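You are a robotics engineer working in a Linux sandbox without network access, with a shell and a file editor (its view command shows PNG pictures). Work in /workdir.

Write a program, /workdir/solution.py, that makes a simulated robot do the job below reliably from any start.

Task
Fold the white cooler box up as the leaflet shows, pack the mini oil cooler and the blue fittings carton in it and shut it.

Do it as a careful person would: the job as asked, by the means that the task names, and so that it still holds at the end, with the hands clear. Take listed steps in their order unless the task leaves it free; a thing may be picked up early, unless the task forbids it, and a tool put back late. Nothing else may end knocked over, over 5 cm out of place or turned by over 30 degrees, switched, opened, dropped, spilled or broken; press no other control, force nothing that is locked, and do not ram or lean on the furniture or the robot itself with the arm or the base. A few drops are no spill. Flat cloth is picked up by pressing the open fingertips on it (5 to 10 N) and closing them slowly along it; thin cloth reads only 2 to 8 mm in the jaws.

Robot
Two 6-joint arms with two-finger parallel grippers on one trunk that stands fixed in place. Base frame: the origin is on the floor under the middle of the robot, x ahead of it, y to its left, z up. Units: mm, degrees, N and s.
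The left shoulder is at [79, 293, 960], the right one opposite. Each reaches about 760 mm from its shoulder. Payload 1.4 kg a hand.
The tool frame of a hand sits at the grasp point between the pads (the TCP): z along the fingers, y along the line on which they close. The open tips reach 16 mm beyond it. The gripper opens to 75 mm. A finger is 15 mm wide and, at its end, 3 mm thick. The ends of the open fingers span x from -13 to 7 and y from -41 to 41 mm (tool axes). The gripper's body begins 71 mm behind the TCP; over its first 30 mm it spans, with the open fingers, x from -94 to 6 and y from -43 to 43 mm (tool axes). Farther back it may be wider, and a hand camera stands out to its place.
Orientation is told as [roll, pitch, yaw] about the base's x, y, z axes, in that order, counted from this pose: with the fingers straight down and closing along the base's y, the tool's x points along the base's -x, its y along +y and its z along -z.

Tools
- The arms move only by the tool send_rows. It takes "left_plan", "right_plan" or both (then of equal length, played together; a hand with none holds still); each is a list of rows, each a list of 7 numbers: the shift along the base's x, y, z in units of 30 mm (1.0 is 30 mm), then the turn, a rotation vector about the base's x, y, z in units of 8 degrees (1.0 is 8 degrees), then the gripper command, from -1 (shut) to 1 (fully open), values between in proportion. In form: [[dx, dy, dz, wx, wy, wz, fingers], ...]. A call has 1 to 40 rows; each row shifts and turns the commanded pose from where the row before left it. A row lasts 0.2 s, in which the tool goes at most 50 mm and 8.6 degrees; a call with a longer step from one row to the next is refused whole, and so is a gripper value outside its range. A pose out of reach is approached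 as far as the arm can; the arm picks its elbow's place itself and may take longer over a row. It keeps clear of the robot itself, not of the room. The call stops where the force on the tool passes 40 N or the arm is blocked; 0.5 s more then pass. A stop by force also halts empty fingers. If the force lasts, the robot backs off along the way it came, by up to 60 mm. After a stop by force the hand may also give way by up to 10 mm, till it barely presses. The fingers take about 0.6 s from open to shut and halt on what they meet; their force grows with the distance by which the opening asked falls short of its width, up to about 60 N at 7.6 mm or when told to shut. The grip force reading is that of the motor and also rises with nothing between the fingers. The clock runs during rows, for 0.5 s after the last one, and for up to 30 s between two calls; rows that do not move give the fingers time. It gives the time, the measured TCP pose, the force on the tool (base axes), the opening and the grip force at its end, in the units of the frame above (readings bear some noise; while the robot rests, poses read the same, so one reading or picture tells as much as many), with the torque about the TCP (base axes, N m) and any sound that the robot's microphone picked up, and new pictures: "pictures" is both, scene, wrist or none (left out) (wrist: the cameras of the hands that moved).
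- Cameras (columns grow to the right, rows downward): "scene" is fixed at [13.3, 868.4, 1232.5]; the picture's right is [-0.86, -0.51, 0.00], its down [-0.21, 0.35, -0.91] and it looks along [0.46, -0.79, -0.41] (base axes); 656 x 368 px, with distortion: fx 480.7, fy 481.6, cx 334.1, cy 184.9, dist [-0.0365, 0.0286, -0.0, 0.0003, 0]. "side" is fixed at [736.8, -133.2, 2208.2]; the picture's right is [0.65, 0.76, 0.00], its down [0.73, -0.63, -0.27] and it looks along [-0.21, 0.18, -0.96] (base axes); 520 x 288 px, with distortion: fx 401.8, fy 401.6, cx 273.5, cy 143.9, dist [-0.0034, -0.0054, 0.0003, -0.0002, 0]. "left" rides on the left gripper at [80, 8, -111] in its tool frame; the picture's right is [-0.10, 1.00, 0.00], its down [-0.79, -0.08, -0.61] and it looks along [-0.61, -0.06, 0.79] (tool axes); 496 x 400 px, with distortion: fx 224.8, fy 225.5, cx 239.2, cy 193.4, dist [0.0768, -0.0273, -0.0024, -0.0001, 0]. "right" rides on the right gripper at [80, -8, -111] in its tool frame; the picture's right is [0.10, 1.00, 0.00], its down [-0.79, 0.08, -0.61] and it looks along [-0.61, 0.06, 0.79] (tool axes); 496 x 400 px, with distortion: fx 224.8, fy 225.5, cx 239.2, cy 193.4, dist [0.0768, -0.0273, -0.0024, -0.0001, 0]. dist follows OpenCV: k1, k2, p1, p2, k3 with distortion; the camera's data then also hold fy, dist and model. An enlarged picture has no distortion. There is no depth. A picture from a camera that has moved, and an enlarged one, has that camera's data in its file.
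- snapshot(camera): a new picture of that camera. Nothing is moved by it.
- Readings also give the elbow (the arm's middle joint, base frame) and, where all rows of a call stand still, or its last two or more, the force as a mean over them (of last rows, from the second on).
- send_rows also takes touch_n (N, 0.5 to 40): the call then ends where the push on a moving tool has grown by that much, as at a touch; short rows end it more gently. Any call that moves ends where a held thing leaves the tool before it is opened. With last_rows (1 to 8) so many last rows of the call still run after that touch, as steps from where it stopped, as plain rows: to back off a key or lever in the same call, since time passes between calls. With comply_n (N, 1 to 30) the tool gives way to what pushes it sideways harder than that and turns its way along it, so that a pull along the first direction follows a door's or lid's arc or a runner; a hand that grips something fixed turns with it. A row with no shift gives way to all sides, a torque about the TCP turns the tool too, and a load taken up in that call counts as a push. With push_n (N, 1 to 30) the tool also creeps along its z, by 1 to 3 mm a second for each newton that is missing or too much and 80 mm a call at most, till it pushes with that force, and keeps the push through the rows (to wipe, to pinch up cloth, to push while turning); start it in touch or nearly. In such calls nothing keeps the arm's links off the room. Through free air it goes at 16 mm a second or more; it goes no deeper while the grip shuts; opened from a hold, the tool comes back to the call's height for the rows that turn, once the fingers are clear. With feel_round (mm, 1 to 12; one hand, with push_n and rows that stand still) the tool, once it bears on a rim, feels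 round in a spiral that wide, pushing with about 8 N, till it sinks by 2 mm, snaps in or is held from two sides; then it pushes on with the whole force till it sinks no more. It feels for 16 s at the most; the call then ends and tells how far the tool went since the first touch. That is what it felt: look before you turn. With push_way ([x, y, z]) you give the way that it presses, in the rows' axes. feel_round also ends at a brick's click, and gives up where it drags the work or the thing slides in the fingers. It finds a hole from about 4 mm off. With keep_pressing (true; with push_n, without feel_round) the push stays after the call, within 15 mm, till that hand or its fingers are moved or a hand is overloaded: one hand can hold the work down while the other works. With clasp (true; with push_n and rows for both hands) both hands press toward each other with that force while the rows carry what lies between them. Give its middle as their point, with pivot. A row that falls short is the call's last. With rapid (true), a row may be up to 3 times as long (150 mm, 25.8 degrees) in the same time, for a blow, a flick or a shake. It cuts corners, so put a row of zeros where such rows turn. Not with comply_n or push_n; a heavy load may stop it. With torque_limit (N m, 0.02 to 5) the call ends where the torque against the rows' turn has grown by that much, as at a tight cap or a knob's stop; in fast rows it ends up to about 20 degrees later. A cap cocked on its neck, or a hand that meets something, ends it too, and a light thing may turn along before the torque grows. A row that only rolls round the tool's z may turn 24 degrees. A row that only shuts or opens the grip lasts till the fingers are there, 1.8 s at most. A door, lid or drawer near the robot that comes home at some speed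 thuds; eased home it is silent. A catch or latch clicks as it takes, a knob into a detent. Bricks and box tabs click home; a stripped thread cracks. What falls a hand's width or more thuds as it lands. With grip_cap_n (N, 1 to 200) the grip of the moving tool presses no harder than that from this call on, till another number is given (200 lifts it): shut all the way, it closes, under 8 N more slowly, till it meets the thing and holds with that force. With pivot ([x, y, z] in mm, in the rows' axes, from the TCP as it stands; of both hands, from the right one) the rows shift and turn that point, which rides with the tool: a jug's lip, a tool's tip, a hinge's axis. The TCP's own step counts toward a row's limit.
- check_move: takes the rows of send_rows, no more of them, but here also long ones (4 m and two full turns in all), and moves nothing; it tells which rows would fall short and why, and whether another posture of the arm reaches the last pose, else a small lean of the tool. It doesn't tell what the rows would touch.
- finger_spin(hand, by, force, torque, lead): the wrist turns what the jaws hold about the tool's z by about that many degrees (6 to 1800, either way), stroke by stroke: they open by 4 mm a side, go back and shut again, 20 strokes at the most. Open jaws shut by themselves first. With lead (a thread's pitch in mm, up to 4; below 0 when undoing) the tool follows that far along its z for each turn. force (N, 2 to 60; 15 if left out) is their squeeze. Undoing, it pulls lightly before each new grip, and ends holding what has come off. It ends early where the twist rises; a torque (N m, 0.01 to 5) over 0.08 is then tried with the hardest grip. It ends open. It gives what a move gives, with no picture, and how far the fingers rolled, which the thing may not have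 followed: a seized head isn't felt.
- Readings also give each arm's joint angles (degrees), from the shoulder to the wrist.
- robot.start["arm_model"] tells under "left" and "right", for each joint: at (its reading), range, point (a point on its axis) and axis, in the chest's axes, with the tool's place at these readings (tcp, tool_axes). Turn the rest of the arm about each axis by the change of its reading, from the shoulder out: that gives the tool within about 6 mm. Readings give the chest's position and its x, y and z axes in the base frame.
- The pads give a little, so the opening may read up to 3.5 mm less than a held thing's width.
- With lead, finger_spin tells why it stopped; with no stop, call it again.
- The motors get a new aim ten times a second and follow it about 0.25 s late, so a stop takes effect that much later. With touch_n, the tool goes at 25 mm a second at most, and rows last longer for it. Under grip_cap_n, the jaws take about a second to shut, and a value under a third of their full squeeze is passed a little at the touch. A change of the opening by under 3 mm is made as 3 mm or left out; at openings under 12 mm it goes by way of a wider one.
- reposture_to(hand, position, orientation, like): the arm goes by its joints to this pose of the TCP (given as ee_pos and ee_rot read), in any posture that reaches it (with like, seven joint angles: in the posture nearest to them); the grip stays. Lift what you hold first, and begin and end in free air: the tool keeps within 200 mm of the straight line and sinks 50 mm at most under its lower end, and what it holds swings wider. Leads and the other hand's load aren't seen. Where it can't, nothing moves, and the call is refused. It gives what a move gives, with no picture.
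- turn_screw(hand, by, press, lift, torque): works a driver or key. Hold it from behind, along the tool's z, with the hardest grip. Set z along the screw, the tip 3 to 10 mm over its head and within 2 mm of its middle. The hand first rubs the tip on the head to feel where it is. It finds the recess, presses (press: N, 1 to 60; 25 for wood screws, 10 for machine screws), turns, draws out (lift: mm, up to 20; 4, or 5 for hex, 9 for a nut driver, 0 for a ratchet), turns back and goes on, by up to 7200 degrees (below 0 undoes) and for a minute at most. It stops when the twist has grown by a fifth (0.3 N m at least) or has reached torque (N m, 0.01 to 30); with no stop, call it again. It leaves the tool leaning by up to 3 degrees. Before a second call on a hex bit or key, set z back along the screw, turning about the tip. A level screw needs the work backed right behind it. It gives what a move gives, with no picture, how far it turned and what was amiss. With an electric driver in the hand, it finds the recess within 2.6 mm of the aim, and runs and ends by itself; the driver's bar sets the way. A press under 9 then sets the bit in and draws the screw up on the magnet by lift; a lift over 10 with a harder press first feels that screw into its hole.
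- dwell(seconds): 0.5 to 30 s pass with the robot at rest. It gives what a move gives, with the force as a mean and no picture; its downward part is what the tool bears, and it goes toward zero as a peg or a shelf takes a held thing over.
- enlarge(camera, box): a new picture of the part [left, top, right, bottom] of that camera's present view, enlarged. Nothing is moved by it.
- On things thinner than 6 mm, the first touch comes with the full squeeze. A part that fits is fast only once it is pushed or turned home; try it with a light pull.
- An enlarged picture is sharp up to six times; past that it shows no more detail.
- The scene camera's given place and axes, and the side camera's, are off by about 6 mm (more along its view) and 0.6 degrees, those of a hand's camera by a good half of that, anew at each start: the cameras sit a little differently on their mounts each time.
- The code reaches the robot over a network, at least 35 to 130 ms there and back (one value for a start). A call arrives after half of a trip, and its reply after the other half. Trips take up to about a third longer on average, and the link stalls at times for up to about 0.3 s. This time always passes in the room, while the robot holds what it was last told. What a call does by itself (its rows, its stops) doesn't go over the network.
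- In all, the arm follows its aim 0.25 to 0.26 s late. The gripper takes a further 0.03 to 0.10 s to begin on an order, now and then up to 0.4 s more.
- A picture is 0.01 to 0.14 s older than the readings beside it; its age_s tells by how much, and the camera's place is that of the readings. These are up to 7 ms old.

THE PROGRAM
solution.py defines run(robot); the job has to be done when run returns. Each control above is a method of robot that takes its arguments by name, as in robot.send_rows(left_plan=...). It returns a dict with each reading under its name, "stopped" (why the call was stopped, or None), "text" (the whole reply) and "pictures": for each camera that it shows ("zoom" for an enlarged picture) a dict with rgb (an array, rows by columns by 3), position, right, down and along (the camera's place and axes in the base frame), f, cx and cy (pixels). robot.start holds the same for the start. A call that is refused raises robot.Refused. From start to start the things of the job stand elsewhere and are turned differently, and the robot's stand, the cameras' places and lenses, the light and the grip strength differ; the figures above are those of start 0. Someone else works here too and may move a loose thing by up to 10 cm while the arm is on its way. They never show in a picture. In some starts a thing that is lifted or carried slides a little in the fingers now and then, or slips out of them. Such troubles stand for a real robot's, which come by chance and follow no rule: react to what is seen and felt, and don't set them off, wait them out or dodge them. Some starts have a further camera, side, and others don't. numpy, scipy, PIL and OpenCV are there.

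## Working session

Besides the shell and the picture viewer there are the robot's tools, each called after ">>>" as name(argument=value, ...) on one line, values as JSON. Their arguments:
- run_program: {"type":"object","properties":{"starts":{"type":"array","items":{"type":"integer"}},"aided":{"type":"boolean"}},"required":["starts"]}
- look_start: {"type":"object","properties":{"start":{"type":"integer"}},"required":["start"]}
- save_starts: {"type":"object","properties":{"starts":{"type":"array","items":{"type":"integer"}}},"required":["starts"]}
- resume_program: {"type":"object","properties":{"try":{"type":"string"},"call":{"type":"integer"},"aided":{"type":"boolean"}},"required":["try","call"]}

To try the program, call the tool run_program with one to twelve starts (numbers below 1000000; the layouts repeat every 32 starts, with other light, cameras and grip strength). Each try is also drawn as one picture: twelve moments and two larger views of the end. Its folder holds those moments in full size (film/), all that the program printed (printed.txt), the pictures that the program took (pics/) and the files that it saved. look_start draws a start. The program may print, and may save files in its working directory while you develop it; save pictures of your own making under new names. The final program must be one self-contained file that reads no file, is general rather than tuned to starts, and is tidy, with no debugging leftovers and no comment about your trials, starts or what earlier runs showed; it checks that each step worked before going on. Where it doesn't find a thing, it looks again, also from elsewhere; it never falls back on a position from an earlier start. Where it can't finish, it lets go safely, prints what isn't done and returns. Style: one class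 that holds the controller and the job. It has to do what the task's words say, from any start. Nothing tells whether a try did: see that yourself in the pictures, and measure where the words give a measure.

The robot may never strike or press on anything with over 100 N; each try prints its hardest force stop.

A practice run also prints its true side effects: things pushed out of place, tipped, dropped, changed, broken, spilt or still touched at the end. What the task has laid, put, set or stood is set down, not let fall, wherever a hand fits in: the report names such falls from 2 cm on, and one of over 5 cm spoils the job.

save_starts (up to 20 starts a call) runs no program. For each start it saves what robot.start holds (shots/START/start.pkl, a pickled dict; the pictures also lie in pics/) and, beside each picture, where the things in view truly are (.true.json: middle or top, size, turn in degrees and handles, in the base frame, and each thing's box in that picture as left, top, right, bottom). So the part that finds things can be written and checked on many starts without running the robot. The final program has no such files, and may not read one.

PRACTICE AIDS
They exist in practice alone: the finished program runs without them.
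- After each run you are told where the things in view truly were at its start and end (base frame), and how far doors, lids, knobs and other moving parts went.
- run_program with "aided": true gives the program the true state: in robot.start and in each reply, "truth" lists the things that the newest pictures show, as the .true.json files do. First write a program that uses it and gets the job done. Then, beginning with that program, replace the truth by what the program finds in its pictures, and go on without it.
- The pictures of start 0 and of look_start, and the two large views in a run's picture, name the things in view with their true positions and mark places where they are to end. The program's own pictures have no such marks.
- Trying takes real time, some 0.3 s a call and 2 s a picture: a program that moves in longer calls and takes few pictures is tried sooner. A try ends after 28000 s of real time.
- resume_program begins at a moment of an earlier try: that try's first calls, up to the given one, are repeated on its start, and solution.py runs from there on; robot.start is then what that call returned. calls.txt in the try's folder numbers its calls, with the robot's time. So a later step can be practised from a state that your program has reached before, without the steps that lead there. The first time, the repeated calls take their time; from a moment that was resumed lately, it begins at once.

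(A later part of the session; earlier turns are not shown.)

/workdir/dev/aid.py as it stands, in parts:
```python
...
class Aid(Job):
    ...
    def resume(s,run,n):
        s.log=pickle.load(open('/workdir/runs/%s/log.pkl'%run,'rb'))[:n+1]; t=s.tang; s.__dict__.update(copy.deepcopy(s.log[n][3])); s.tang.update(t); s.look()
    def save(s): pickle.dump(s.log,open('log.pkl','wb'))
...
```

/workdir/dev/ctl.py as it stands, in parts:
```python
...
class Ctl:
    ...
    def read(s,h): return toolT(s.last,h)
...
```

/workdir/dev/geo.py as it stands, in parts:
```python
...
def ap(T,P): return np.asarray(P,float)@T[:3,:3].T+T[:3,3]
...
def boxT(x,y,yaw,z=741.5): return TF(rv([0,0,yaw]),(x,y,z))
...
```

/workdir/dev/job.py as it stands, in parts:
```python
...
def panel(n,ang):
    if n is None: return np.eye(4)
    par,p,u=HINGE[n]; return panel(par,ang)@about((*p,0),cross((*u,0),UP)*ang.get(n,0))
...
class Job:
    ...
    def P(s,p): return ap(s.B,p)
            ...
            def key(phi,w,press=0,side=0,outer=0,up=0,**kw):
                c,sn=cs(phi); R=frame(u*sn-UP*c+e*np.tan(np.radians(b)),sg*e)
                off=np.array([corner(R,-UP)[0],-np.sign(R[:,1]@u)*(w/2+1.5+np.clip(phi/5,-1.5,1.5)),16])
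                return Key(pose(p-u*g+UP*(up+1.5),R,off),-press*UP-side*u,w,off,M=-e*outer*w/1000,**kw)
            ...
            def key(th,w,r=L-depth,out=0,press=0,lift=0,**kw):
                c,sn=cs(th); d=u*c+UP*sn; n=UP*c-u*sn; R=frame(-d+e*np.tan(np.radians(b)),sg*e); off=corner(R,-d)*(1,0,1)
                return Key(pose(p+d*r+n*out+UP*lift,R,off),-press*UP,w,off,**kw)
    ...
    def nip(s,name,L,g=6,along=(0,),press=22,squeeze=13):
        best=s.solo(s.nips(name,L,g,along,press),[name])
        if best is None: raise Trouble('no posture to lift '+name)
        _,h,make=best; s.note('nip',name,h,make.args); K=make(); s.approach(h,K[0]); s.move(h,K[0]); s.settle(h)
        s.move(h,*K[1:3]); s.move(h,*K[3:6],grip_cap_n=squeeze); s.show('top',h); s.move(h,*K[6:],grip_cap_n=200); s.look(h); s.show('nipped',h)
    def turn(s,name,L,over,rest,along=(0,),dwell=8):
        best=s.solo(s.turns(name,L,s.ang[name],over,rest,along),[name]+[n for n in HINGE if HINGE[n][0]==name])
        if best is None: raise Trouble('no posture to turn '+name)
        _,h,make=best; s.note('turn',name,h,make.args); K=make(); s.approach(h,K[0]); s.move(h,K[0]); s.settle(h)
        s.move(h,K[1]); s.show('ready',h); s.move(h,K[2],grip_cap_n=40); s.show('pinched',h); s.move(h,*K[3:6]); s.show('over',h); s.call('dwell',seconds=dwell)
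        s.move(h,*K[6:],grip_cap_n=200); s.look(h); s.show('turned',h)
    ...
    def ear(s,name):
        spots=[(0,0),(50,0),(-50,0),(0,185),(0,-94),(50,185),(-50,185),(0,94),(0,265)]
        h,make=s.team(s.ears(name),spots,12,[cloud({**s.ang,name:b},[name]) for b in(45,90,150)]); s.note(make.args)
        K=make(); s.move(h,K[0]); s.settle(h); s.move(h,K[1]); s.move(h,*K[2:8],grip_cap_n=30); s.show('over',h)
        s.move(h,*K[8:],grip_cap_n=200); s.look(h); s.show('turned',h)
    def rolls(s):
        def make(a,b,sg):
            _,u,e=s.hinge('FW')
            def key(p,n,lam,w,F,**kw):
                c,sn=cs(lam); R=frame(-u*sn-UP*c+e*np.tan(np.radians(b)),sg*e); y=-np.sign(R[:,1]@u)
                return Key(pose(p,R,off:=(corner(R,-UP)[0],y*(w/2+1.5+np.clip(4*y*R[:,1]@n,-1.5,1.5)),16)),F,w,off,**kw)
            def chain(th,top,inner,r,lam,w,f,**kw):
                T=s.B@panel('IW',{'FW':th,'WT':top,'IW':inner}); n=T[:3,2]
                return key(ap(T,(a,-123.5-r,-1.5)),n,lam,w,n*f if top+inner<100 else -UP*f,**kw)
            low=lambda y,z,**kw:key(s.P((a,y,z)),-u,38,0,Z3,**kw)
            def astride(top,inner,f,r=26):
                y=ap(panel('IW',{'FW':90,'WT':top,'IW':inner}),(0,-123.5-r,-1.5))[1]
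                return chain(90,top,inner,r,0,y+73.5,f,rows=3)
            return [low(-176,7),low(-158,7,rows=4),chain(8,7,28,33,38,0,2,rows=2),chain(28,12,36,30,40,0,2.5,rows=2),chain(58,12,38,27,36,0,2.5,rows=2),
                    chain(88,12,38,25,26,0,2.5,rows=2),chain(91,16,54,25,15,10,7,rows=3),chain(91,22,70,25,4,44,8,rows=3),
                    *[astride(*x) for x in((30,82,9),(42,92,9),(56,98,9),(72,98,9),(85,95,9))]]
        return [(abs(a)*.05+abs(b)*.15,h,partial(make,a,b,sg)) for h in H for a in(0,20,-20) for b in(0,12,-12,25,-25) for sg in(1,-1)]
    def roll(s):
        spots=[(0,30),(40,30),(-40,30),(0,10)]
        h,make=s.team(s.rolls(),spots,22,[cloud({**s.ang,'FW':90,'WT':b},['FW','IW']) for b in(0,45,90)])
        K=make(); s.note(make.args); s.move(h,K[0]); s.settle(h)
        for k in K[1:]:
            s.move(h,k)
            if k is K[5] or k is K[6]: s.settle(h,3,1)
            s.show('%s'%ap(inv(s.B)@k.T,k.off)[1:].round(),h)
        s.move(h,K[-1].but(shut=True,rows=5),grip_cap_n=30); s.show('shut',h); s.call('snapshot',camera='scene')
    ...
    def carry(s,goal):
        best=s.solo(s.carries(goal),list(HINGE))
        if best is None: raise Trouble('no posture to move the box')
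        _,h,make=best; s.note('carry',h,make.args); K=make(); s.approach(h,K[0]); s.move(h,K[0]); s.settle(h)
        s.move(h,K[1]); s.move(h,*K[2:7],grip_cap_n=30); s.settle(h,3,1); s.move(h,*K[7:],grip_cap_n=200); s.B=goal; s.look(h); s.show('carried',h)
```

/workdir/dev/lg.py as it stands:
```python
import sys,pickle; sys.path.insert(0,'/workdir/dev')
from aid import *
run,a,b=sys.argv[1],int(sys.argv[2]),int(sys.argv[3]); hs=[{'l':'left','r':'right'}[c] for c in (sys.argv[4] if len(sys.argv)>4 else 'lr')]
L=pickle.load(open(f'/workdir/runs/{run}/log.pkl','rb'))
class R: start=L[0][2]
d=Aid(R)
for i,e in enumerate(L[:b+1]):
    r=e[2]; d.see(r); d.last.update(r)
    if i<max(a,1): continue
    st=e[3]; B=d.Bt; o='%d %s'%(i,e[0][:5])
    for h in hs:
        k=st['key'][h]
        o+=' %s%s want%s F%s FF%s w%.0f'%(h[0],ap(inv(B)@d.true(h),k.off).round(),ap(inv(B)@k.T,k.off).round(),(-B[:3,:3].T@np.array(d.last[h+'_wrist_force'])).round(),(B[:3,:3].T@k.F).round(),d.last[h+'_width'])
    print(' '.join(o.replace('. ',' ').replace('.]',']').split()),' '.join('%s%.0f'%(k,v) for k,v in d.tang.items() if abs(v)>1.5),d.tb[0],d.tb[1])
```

>>> resume_program(try="033_start10", call=43, aided=true)

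```text
start 10: the program ran to its end; ended at 118 s after 14 calls; force stops 0; side effects: none; picture: runs/039_start10/film.png
truly, at the start (base frame, mm): white cooler box middle [433.0, -16.0, 741.0], turned -72.0 degrees; mini oil cooler middle [583.0, -263.0, 753.0], turned 40.0 degrees; white cooler box inside top [435.0, -15.0, 743.0], turned -72.0 degrees; blue fittings carton middle [413.0, -254.0, 753.0], turned 122.0 degrees; folded blue t-shirt middle [482.0, 516.0, 769.0], turned -89.0 degrees; folded blue t-shirt middle [490.0, 507.0, 749.0], turned -91.0 degrees; white cooler box right front ear middle [377.0, -154.0, 741.0], turned to -0.0 degrees (shut 90.0, open 0.0); white cooler box inner wall middle [295.0, -61.0, 741.0], turned to 0.0 degrees (shut 90.0, open 0.0); white cooler box wall top middle [319.0, -53.0, 741.0], turned to -0.0 degrees (shut 90.0, open 0.0); white cooler box right side middle [469.0, -124.0, 741.0], turned to 0.0 degrees (shut 90.0, open 0.0); white cooler box front wall middle [344.0, -45.0, 741.0], turned to -0.0 degrees (shut 90.0, open 0.0); white cooler box left side middle [397.0, 93.0, 741.0], turned to 0.0 degrees (shut 90.0, open 0.0); white cooler box left back ear middle [486.0, 122.0, 741.0], turned to 0.0 degrees (shut 90.0, open 0.0); white cooler box left front ear middle [306.0, 62.0, 741.0], turned to -0.0 degrees (shut 90.0, open 0.0); white cooler box right back ear middle [558.0, -94.0, 741.0], turned to 0.0 degrees (shut 90.0, open 0.0); white cooler box left lid wing middle [577.0, 142.0, 741.0], turned to 0.0 degrees (shut 90.0, open 0.0)
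truly, at the end (base frame, mm): white cooler box middle [418.0, 79.0, 742.0], turned -41.0 degrees; mini oil cooler middle [583.0, -263.0, 753.0], turned 40.0 degrees; white cooler box inside top [419.0, 80.0, 743.0], turned -41.0 degrees; blue fittings carton middle [413.0, -254.0, 753.0], turned 122.0 degrees; white cooler box inner wall middle [322.0, -30.0, 746.0], turned to 1.1 degrees (shut 90.0, open 0.0); white cooler box wall top middle [339.0, -12.0, 742.0], turned to 7.1 degrees (shut 90.0, open 0.0); white cooler box front wall middle [356.0, 8.0, 742.0], turned to -0.0 degrees (shut 90.0, open 0.0); white cooler box right front ear middle [426.0, -57.0, 764.0], turned to -1.1 degrees (shut 90.0, open 0.0); white cooler box left front ear middle [282.0, 69.0, 764.0], turned to -1.1 degrees (shut 90.0, open 0.0); white cooler box right side middle [490.0, 15.0, 764.0], turned to 80.3 degrees (shut 90.0, open 0.0); white cooler box left side middle [347.0, 141.0, 764.0], turned to 80.7 degrees (shut 90.0, open 0.0); white cooler box back wall middle [480.0, 149.0, 741.0], turned to 0.0 degrees (shut 90.0, open 0.0); white cooler box right back ear middle [552.0, 85.0, 764.0], turned to -1.1 degrees (shut 90.0, open 0.0); white cooler box left back ear middle [408.0, 212.0, 764.0], turned to -1.1 degrees (shut 90.0, open 0.0); white cooler box lid middle [539.0, 216.0, 741.0], turned to -0.0 degrees (shut 90.0, open 0.0); white cooler box right lid wing middle [619.0, 149.0, 742.0], turned to 0.3 degrees (shut 90.0, open 0.0)
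truly, parts that move: white cooler box right front ear turns from 90 (shut) to 0 (open) degrees: -0 at the start, -1.1 to -0 on the way, -1.1 at the end; white cooler box inner wall turns from 90 (shut) to 0 (open) degrees: 0 at the start, 0 to 16.6 on the way, 1.1 at the end; white cooler box wall top turns from 90 (shut) to 0 (open) degrees: -0 at the start, -0 to 26.1 on the way, 7.1 at the end; white cooler box right side turns from 90 (shut) to 0 (open) degrees: 0 at the start, 0 to 80.3 on the way, 80.3 at the end; white cooler box front wall turns from 90 (shut) to 0 (open) degrees: -0 at the start, -0.1 to 0.3 on the way, -0 at the end; white cooler box left side turns from 90 (shut) to 0 (open) degrees: 0 at the start, 0 to 80.8 on the way, 80.7 at the end; white cooler box left back ear turns from 90 (shut) to 0 (open) degrees: 0 at the start, -1.1 to 0 on the way, -1.1 at the end; white cooler box left front ear turns from 90 (shut) to 0 (open) degrees: -0 at the start, -1.1 to -0 on the way, -1.1 at the end
50 t109 shut l[ -0.4 -102.1 0.2] F[ 0 3 -24] w66 LS81 RS80 B419,79,742,-41,0
51 t110 6 l[ -2.2 -100 -1.1] F[ -1 4 -23] w63 LS81 RS80 WT6 IW5 B418,78,742,-41,0
52 t112 10 l[ -1 -99.7 -1.3] F[ -0 4 -24] w62 LS81 RS80 WT8 IW8 B418,78,742,-41,0
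53 t112 14 l[ -0.6 -99 -1.1] F[ -0 4 -22] w61 LS81 RS80 WT11 IW11 B418,78,742,-41,0
54 t113 18 l[ -0.2 -98.6 -1.5] F[ -0 3 -22] w61 LS81 RS80 WT14 IW14 B418,78,742,-41,0
55 t114 24 l[ 0.1 -98 -2.3] F[ 1 5 -22] w59 LS81 RS80 WT20 IW15 B418,78,742,-41,0
56 t116 30 l[ 0.6 -98.1 -3.3] F[ 1 6 -22] w57 LS81 RS80 WT26 IW17 B418,78,742,-41,0
57 t118 end l[ 1.1 -99.5 37.1] F[-1 -0 2] w75 LS81 RS80 WT7 B418,79,742,-41,0
```

```bash
cd /workdir
python - <<'E'
s=open('dev/job.py').read()
i=s.index("            def chain(th"); j=s.index("        return [(abs(a)*.05+abs(b)*.15,h,partial(make,a,b,sg))")
s=s[:i]+'''            def face(th,top,inner,r):
                T=s.B@panel('IW',{'FW':th,'WT':top,'IW':inner}); return ap(T,(a,-123.5-r,-1.5)),T[:3,2]
            def push(th,top,inner,r,w,f,rows=2):
                p,n=face(th,top,inner,r); return key(p,n,38,w,n*f,rows=rows)
            low=lambda y,z,**kw:key(s.P((a,y,z)),-u,38,0,Z3,**kw)
            def astride(inner):
                p,n=face(90,88,inner,25); d=p-s.P((a,-73.1,20))
                return key(p,n,np.degrees(np.arctan2(d[2],-d@u)),np.linalg.norm(d)-2,-4*u-8*UP,rows=2)
            return [low(-176,6),low(-159,6,rows=4),push(8,28,7,33,0,2),push(28,38,10,30,0,2.5),push(58,40,10,27,0,2.5),
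                    push(88,38,10,25,30,2.5),push(91,55,15,25,50,7,3),push(91,78,15,25,50,8,3),
                    *[astride(x) for x in(22,40,58,75,92)]]
'''+s[j:]
open('dev/job.py','w').write(s)
E
cat > solution.py <<'E'
import sys; sys.path.insert(0,'/workdir/dev')
from aid import *
def run(robot):
    s=Aid(robot); s.resume('033_start10',43)
    try:
        for i in range(2):
            if s.ang['WT']+s.ang['IW']<17: s.nip('IW',43.1,g=24,along=(0,15,-15),press=24,squeeze=11)
        s.carry(boxT(372,40,0))
        for n in('RF','LF','LB','RB'):
            if s.ang[n]<70: s.ear(n)
        s.roll()
    except Trouble as e: print('TROUBLE',e)
    finally: s.save()
E
sed -i "s/if k is K\[5\] or k is K\[6\]/if k is K[4] or k is K[5]/; s/ s.show('over',h)$//; s/; s.note(make.args)$//; s/K\[2:8\],grip_cap_n=30);$/K[2:8],grip_cap_n=30)/" dev/job.py; timeout 300 python dev/dry.py 10 033_start10 43 2>&1 | cut -c1-200 | tail -1
```

```text
dry ok 64 calls, sim 129 s, cpu 11 s
```

>>> resume_program(try="033_start10", call=43, aided=true)

```text
start 10: the program ran to its end; ended at 146 s after 25 calls; force stops 0; side effects: parcel lid is still touched; parcel right side is still touched; picture: runs/040_start10/film.png
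truly, at the start (base frame, mm): white cooler box middle [433.0, -16.0, 741.0], turned -72.0 degrees; mini oil cooler middle [583.0, -263.0, 753.0], turned 40.0 degrees; white cooler box inside top [435.0, -15.0, 743.0], turned -72.0 degrees; blue fittings carton middle [413.0, -254.0, 753.0], turned 122.0 degrees; folded blue t-shirt middle [482.0, 516.0, 769.0], turned -89.0 degrees; folded blue t-shirt middle [490.0, 507.0, 749.0], turned -91.0 degrees; white cooler box right front ear middle [377.0, -154.0, 741.0], turned to -0.0 degrees (shut 90.0, open 0.0); white cooler box inner wall middle [295.0, -61.0, 741.0], turned to 0.0 degrees (shut 90.0, open 0.0); white cooler box wall top middle [319.0, -53.0, 741.0], turned to -0.0 degrees (shut 90.0, open 0.0); white cooler box right side middle [469.0, -124.0, 741.0], turned to 0.0 degrees (shut 90.0, open 0.0); white cooler box front wall middle [344.0, -45.0, 741.0], turned to -0.0 degrees (shut 90.0, open 0.0); white cooler box left side middle [397.0, 93.0, 741.0], turned to 0.0 degrees (shut 90.0, open 0.0); white cooler box left back ear middle [486.0, 122.0, 741.0], turned to 0.0 degrees (shut 90.0, open 0.0); white cooler box left front ear middle [306.0, 62.0, 741.0], turned to -0.0 degrees (shut 90.0, open 0.0); white cooler box right back ear middle [558.0, -94.0, 741.0], turned to 0.0 degrees (shut 90.0, open 0.0); white cooler box left lid wing middle [577.0, 142.0, 741.0], turned to 0.0 degrees (shut 90.0, open 0.0)
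truly, at the end (base frame, mm): white cooler box middle [360.0, 101.0, 741.0], turned -32.0 degrees; mini oil cooler middle [583.0, -263.0, 753.0], turned 40.0 degrees; white cooler box inside top [361.0, 103.0, 743.0], turned -32.0 degrees; blue fittings carton middle [413.0, -254.0, 753.0], turned 122.0 degrees; white cooler box right front ear middle [401.0, -38.0, 756.0], turned to -1.0 degrees (shut 90.0, open 0.0); white cooler box lid middle [456.0, 257.0, 741.0], turned to 0.0 degrees (shut 90.0, open 0.0); white cooler box right side middle [452.0, 44.0, 757.0], turned to 42.1 degrees (shut 90.0, open 0.0); white cooler box back wall middle [409.0, 181.0, 741.0], turned to -0.0 degrees (shut 90.0, open 0.0); white cooler box left back ear middle [326.0, 232.0, 763.0], turned to -0.5 degrees (shut 90.0, open 0.0); white cooler box left lid wing middle [370.0, 314.0, 742.0], turned to 0.7 degrees (shut 90.0, open 0.0); white cooler box front wall middle [310.0, 21.0, 742.0], turned to 0.2 degrees (shut 90.0, open 0.0); white cooler box lid flap middle [501.0, 329.0, 742.0], turned to 0.0 degrees (shut 90.0, open 0.0); white cooler box wall top middle [296.0, -1.0, 743.0], turned to 20.7 degrees (shut 90.0, open 0.0); white cooler box inner wall middle [284.0, -21.0, 753.0], turned to 1.9 degrees (shut 90.0, open 0.0); white cooler box right back ear middle [501.0, 124.0, 756.0], turned to -0.5 degrees (shut 90.0, open 0.0); white cooler box left side middle [277.0, 153.0, 763.0], turned to 74.4 degrees (shut 90.0, open 0.0)
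truly, parts that move: white cooler box right front ear turns from 90 (shut) to 0 (open) degrees: -0 at the start, -1.1 to -0 on the way, -1 at the end; white cooler box inner wall turns from 90 (shut) to 0 (open) degrees: 0 at the start, 0 to 12.9 on the way, 1.9 at the end; white cooler box wall top turns from 90 (shut) to 0 (open) degrees: -0 at the start, -0 to 44.6 on the way, 20.7 at the end; white cooler box right side turns from 90 (shut) to 0 (open) degrees: 0 at the start, 0 to 80.3 on the way, 42.1 at the end; white cooler box front wall turns from 90 (shut) to 0 (open) degrees: -0 at the start, -0.2 to 0.3 on the way, 0.2 at the end; white cooler box left side turns from 90 (shut) to 0 (open) degrees: 0 at the start, 0 to 80.8 on the way, 74.4 at the end; white cooler box left back ear turns from 90 (shut) to 0 (open) degrees: 0 at the start, -1.1 to 0 on the way, -0.5 at the end; white cooler box left front ear turns from 90 (shut) to 0 (open) degrees: -0 at the start, -1.1 to -0 on the way, -1.1 at the end
   nip IW left (15, 0, 1, 50)
50 t111 top l[-10.2 -96.2 -8.7] F[ 2 7 -20] w48 LS81 RS80 WT45 IW13 B424,85,742,-41,0
51 t113 nipped l[ -11.6 -105.9 37.9] F[-0 0 1] w75 LS81 RS80 WT20 IW2 B424,85,742,-42,0
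   carry left ('LS', 20, 15, 1)
60 t127 carried l[-105.9 17.6 58.7] F[-2 3 0] w22 LS79 RS80 WT20 IW2 B376,40,741,0,0
   team right cost 9 gap 72 holder [  0.  185.    1.5] [ 1.4 -0.3 -9.9] -12.0
TROUBLE stopped in row 27 (right hand): the held thing left the tool; the commanded pose is now the measured one
```

```bash
cd /workdir; python dev/lg.py 040_start10 60 70 | cut -c1-220; python dev/lg.py 037_start10 61 65 | cut -c1-220
```

```text
60 send_ l[-106 18 59] want[-105 20 58] F[-2 3 0] FF[0 0 0] w22 r[ -9 -363 158] want[ -6 -360 158] F[-1 -0 0] FF[0 0 0] w20 LS79 RS80 WT20 IW2 [376.0, 40.0, 741.0] 0.0
61 send_ l[-107 20 72] want[-105 20 74] F[0 1 1] FF[0 0 0] w22 r[ -9 -363 158] want[ -6 -360 158] F[-1 -0 -0] FF[0 0 0] w20 LS79 RS80 WT20 IW2 [376.0, 40.0, 741.0] 0.0
62 send_ l[ -2 184 72] want[ -0 185 72] F[ 0 -0 -0] FF[0 0 0] w0 r[ 100 -102 68] want[ 102 -103 68] F[-2 -1 0] FF[0 0 0] w30 LS79 RS80 WT20 IW2 [376.0, 40.0, 741.0] 0.0
63 send_ l[ -3 186 1] want[ -0 185 1] F[ -0 0 -11] FF[ 0 0 -12] w0 r[ 99 -103 66] want[ 102 -103 68] F[ 0 -0 -1] FF[0 0 0] w30 LS79 RS80 WT20 IW2 [376.0, 40.0, 742.0] 0.0
64 send_ l[ -3 186 1] want[ -0 185 1] F[ 1 -1 -12] FF[ 0 0 -12] w0 r[ 98 -102 55] want[ 102 -103 56] F[2 1 0] FF[0 0 0] w30 LS79 RS80 WT20 IW2 [376.0, 40.0, 742.0] 0.0
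65 send_ l[ -3 186 1] want[ -0 185 1] F[ 0 -1 -12] FF[ 0 0 -12] w0 r[ 103 -101 60] want[ 102 -103 56] F[-1 -1 -0] FF[0 0 0] w30 LS79 RS80 WT20 IW2 [376.0, 40.0, 742.0] 0.0
66 send_ l[ -3 186 1] want[ -0 185 1] F[ 1 0 -11] FF[ 0 0 -12] w0 r[ 102 -102 56] want[ 102 -103 56] F[-3 -2 -0] FF[0 0 0] w30 LS79 RS80 WT20 IW2 [376.0, 40.0, 742.0] 0.0
67 send_ l[ -3 186 1] want[ -0 185 1] F[ -1 -0 -12] FF[ 0 0 -12] w0 r[ 97 -102 29] want[ 97 -103 27] F[-2 -1 0] FF[0 0 0] w30 LS79 RS80 WT20 IW2 [376.0, 40.0, 742.0] 0.0
68 send_ l[-38 142 2] want[-51 114 1] F[-0 0 -2] FF[ 0 0 -12] w0 r[120 -57 31] want[131 -35 29] F[ 0 0 -1] FF[0 0 0] w0 LS74 RS42 WT21 IW2 [360.0, 101.0, 741.0] -32.0
61 send_ l[ -4 186 1] want[ -0 185 1] F[ 0 0 -12] FF[ 0 0 -12] w0 r[ 100 -101 57] want[ 102 -103 56] F[-0 1 -0] FF[0 0 0] w30 LS81 RS80 WT3 IW20 [368.0, 43.0, 742.0] 0.0
62 send_ l[ -4 186 1] want[ -0 185 1] F[ 1 -1 -12] FF[ 0 0 -12] w0 r[ 100 -103 54] want[ 102 -103 56] F[-0 0 -0] FF[0 0 0] w30 LS81 RS80 WT3 IW20 [368.0, 43.0, 742.0] 0.0
63 send_ l[ -4 186 1] want[ -0 185 1] F[ 2 1 -12] FF[ 0 0 -12] w0 r[ 100 -104 52] want[ 102 -103 56] F[ 1 -0 -0] FF[0 0 0] w30 LS81 RS80 WT3 IW20 [368.0, 43.0, 742.0] 0.0
64 send_ l[ -4 186 1] want[ -0 185 1] F[ 1 -1 -12] FF[ 0 0 -12] w0 r[ 98 -103 29] want[ 97 -103 27] F[-1 -0 0] FF[0 0 0] w30 LS81 RS80 WT3 IW20 [368.0, 43.0, 742.0] 0.0
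65 send_ l[ -5 187 1] want[ -5 184 1] F[ -0 -1 -12] FF[ 0 0 -12] w0 r[ 75 -34 28] want[ 81 -34 29] F[1 0 1] FF[0 0 0] w2 LS81 RS86 RF149 WT3 IW20 [365.0, 44.0, 743.0] -2.0
```

View /workdir/runs/040_start10/film.png

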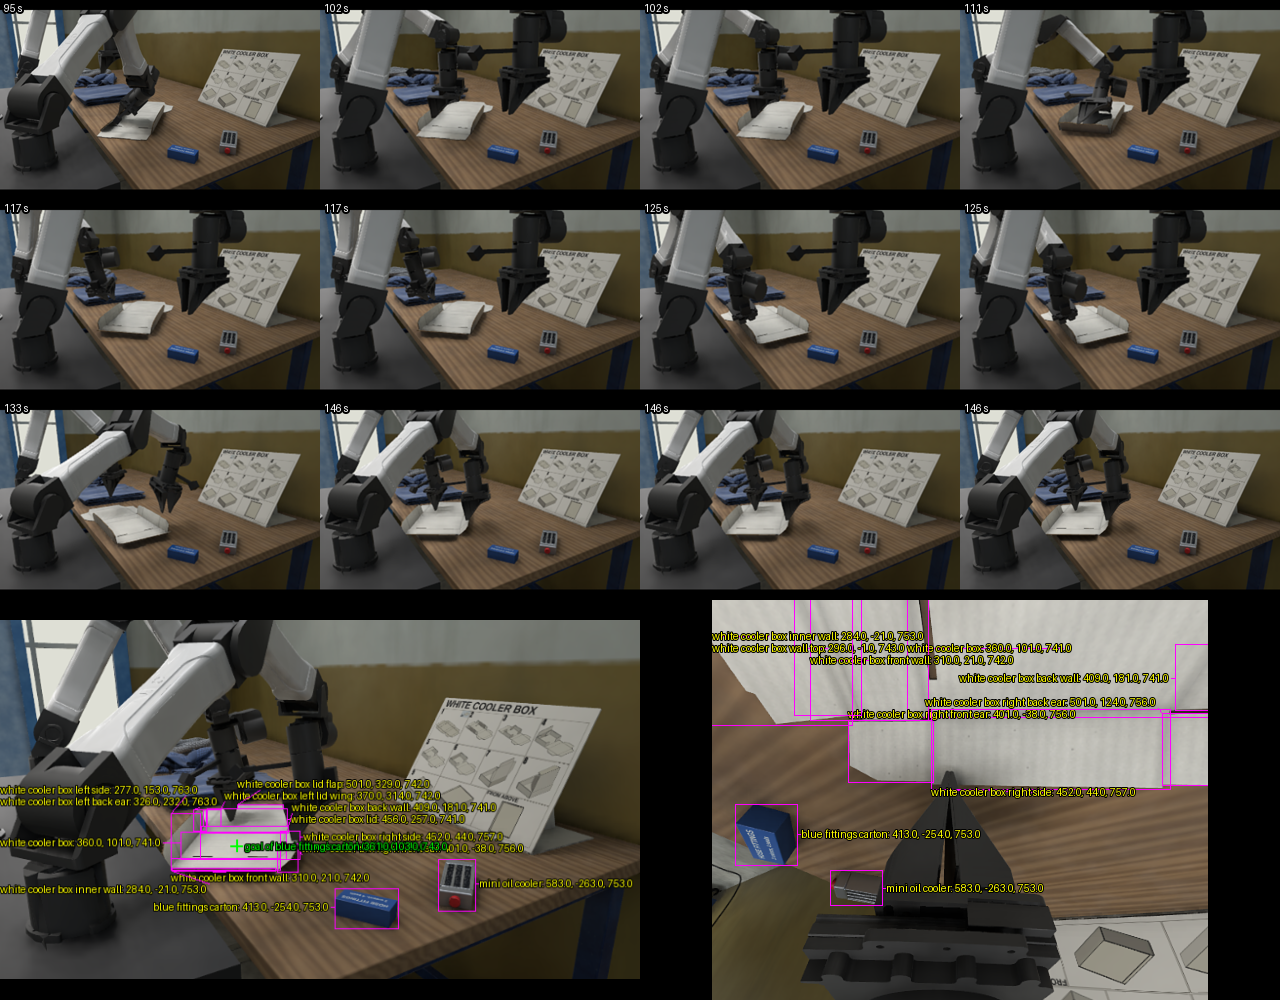

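```bash
cd /workdir; cat solution.py; wc -l dev/*.py; ls runs | tail -5
```

```text
import sys; sys.path.insert(0,'/workdir/dev')
from aid import *
def run(robot):
    s=Aid(robot); s.resume('033_start10',43)
    try:
        for i in range(2):
            if s.ang['WT']+s.ang['IW']<17: s.nip('IW',43.1,g=24,along=(0,15,-15),press=24,squeeze=11)
        s.carry(boxT(372,40,0))
        for n in('RF','LF','LB','RB'):
            if s.ang[n]<70: s.ear(n)
        s.roll()
    except Trouble as e: print('TROUBLE',e)
    finally: s.save()
   34 dev/aid.py
   34 dev/base.py
   11 dev/blk.py
  184 dev/ctl.py
   40 dev/dry.py
   23 dev/e1.py
   29 dev/e2.py
  175 dev/fold.py
  150 dev/geo.py
  347 dev/job.py
   11 dev/lay.py
   14 dev/lg.py
   33 dev/map.py
   14 dev/mont.py
   25 dev/ortho.py
   20 dev/t1.py
   19 dev/t2.py
   33 dev/t3.py
   35 dev/t3b.py
   18 dev/t4.py
   17 dev/t5.py
   18 dev/t6.py
   35 dev/t7.py
   14 dev/t8.py
 1333 total
036_start10
037_start10
038_start10
039_start10
040_start10
```

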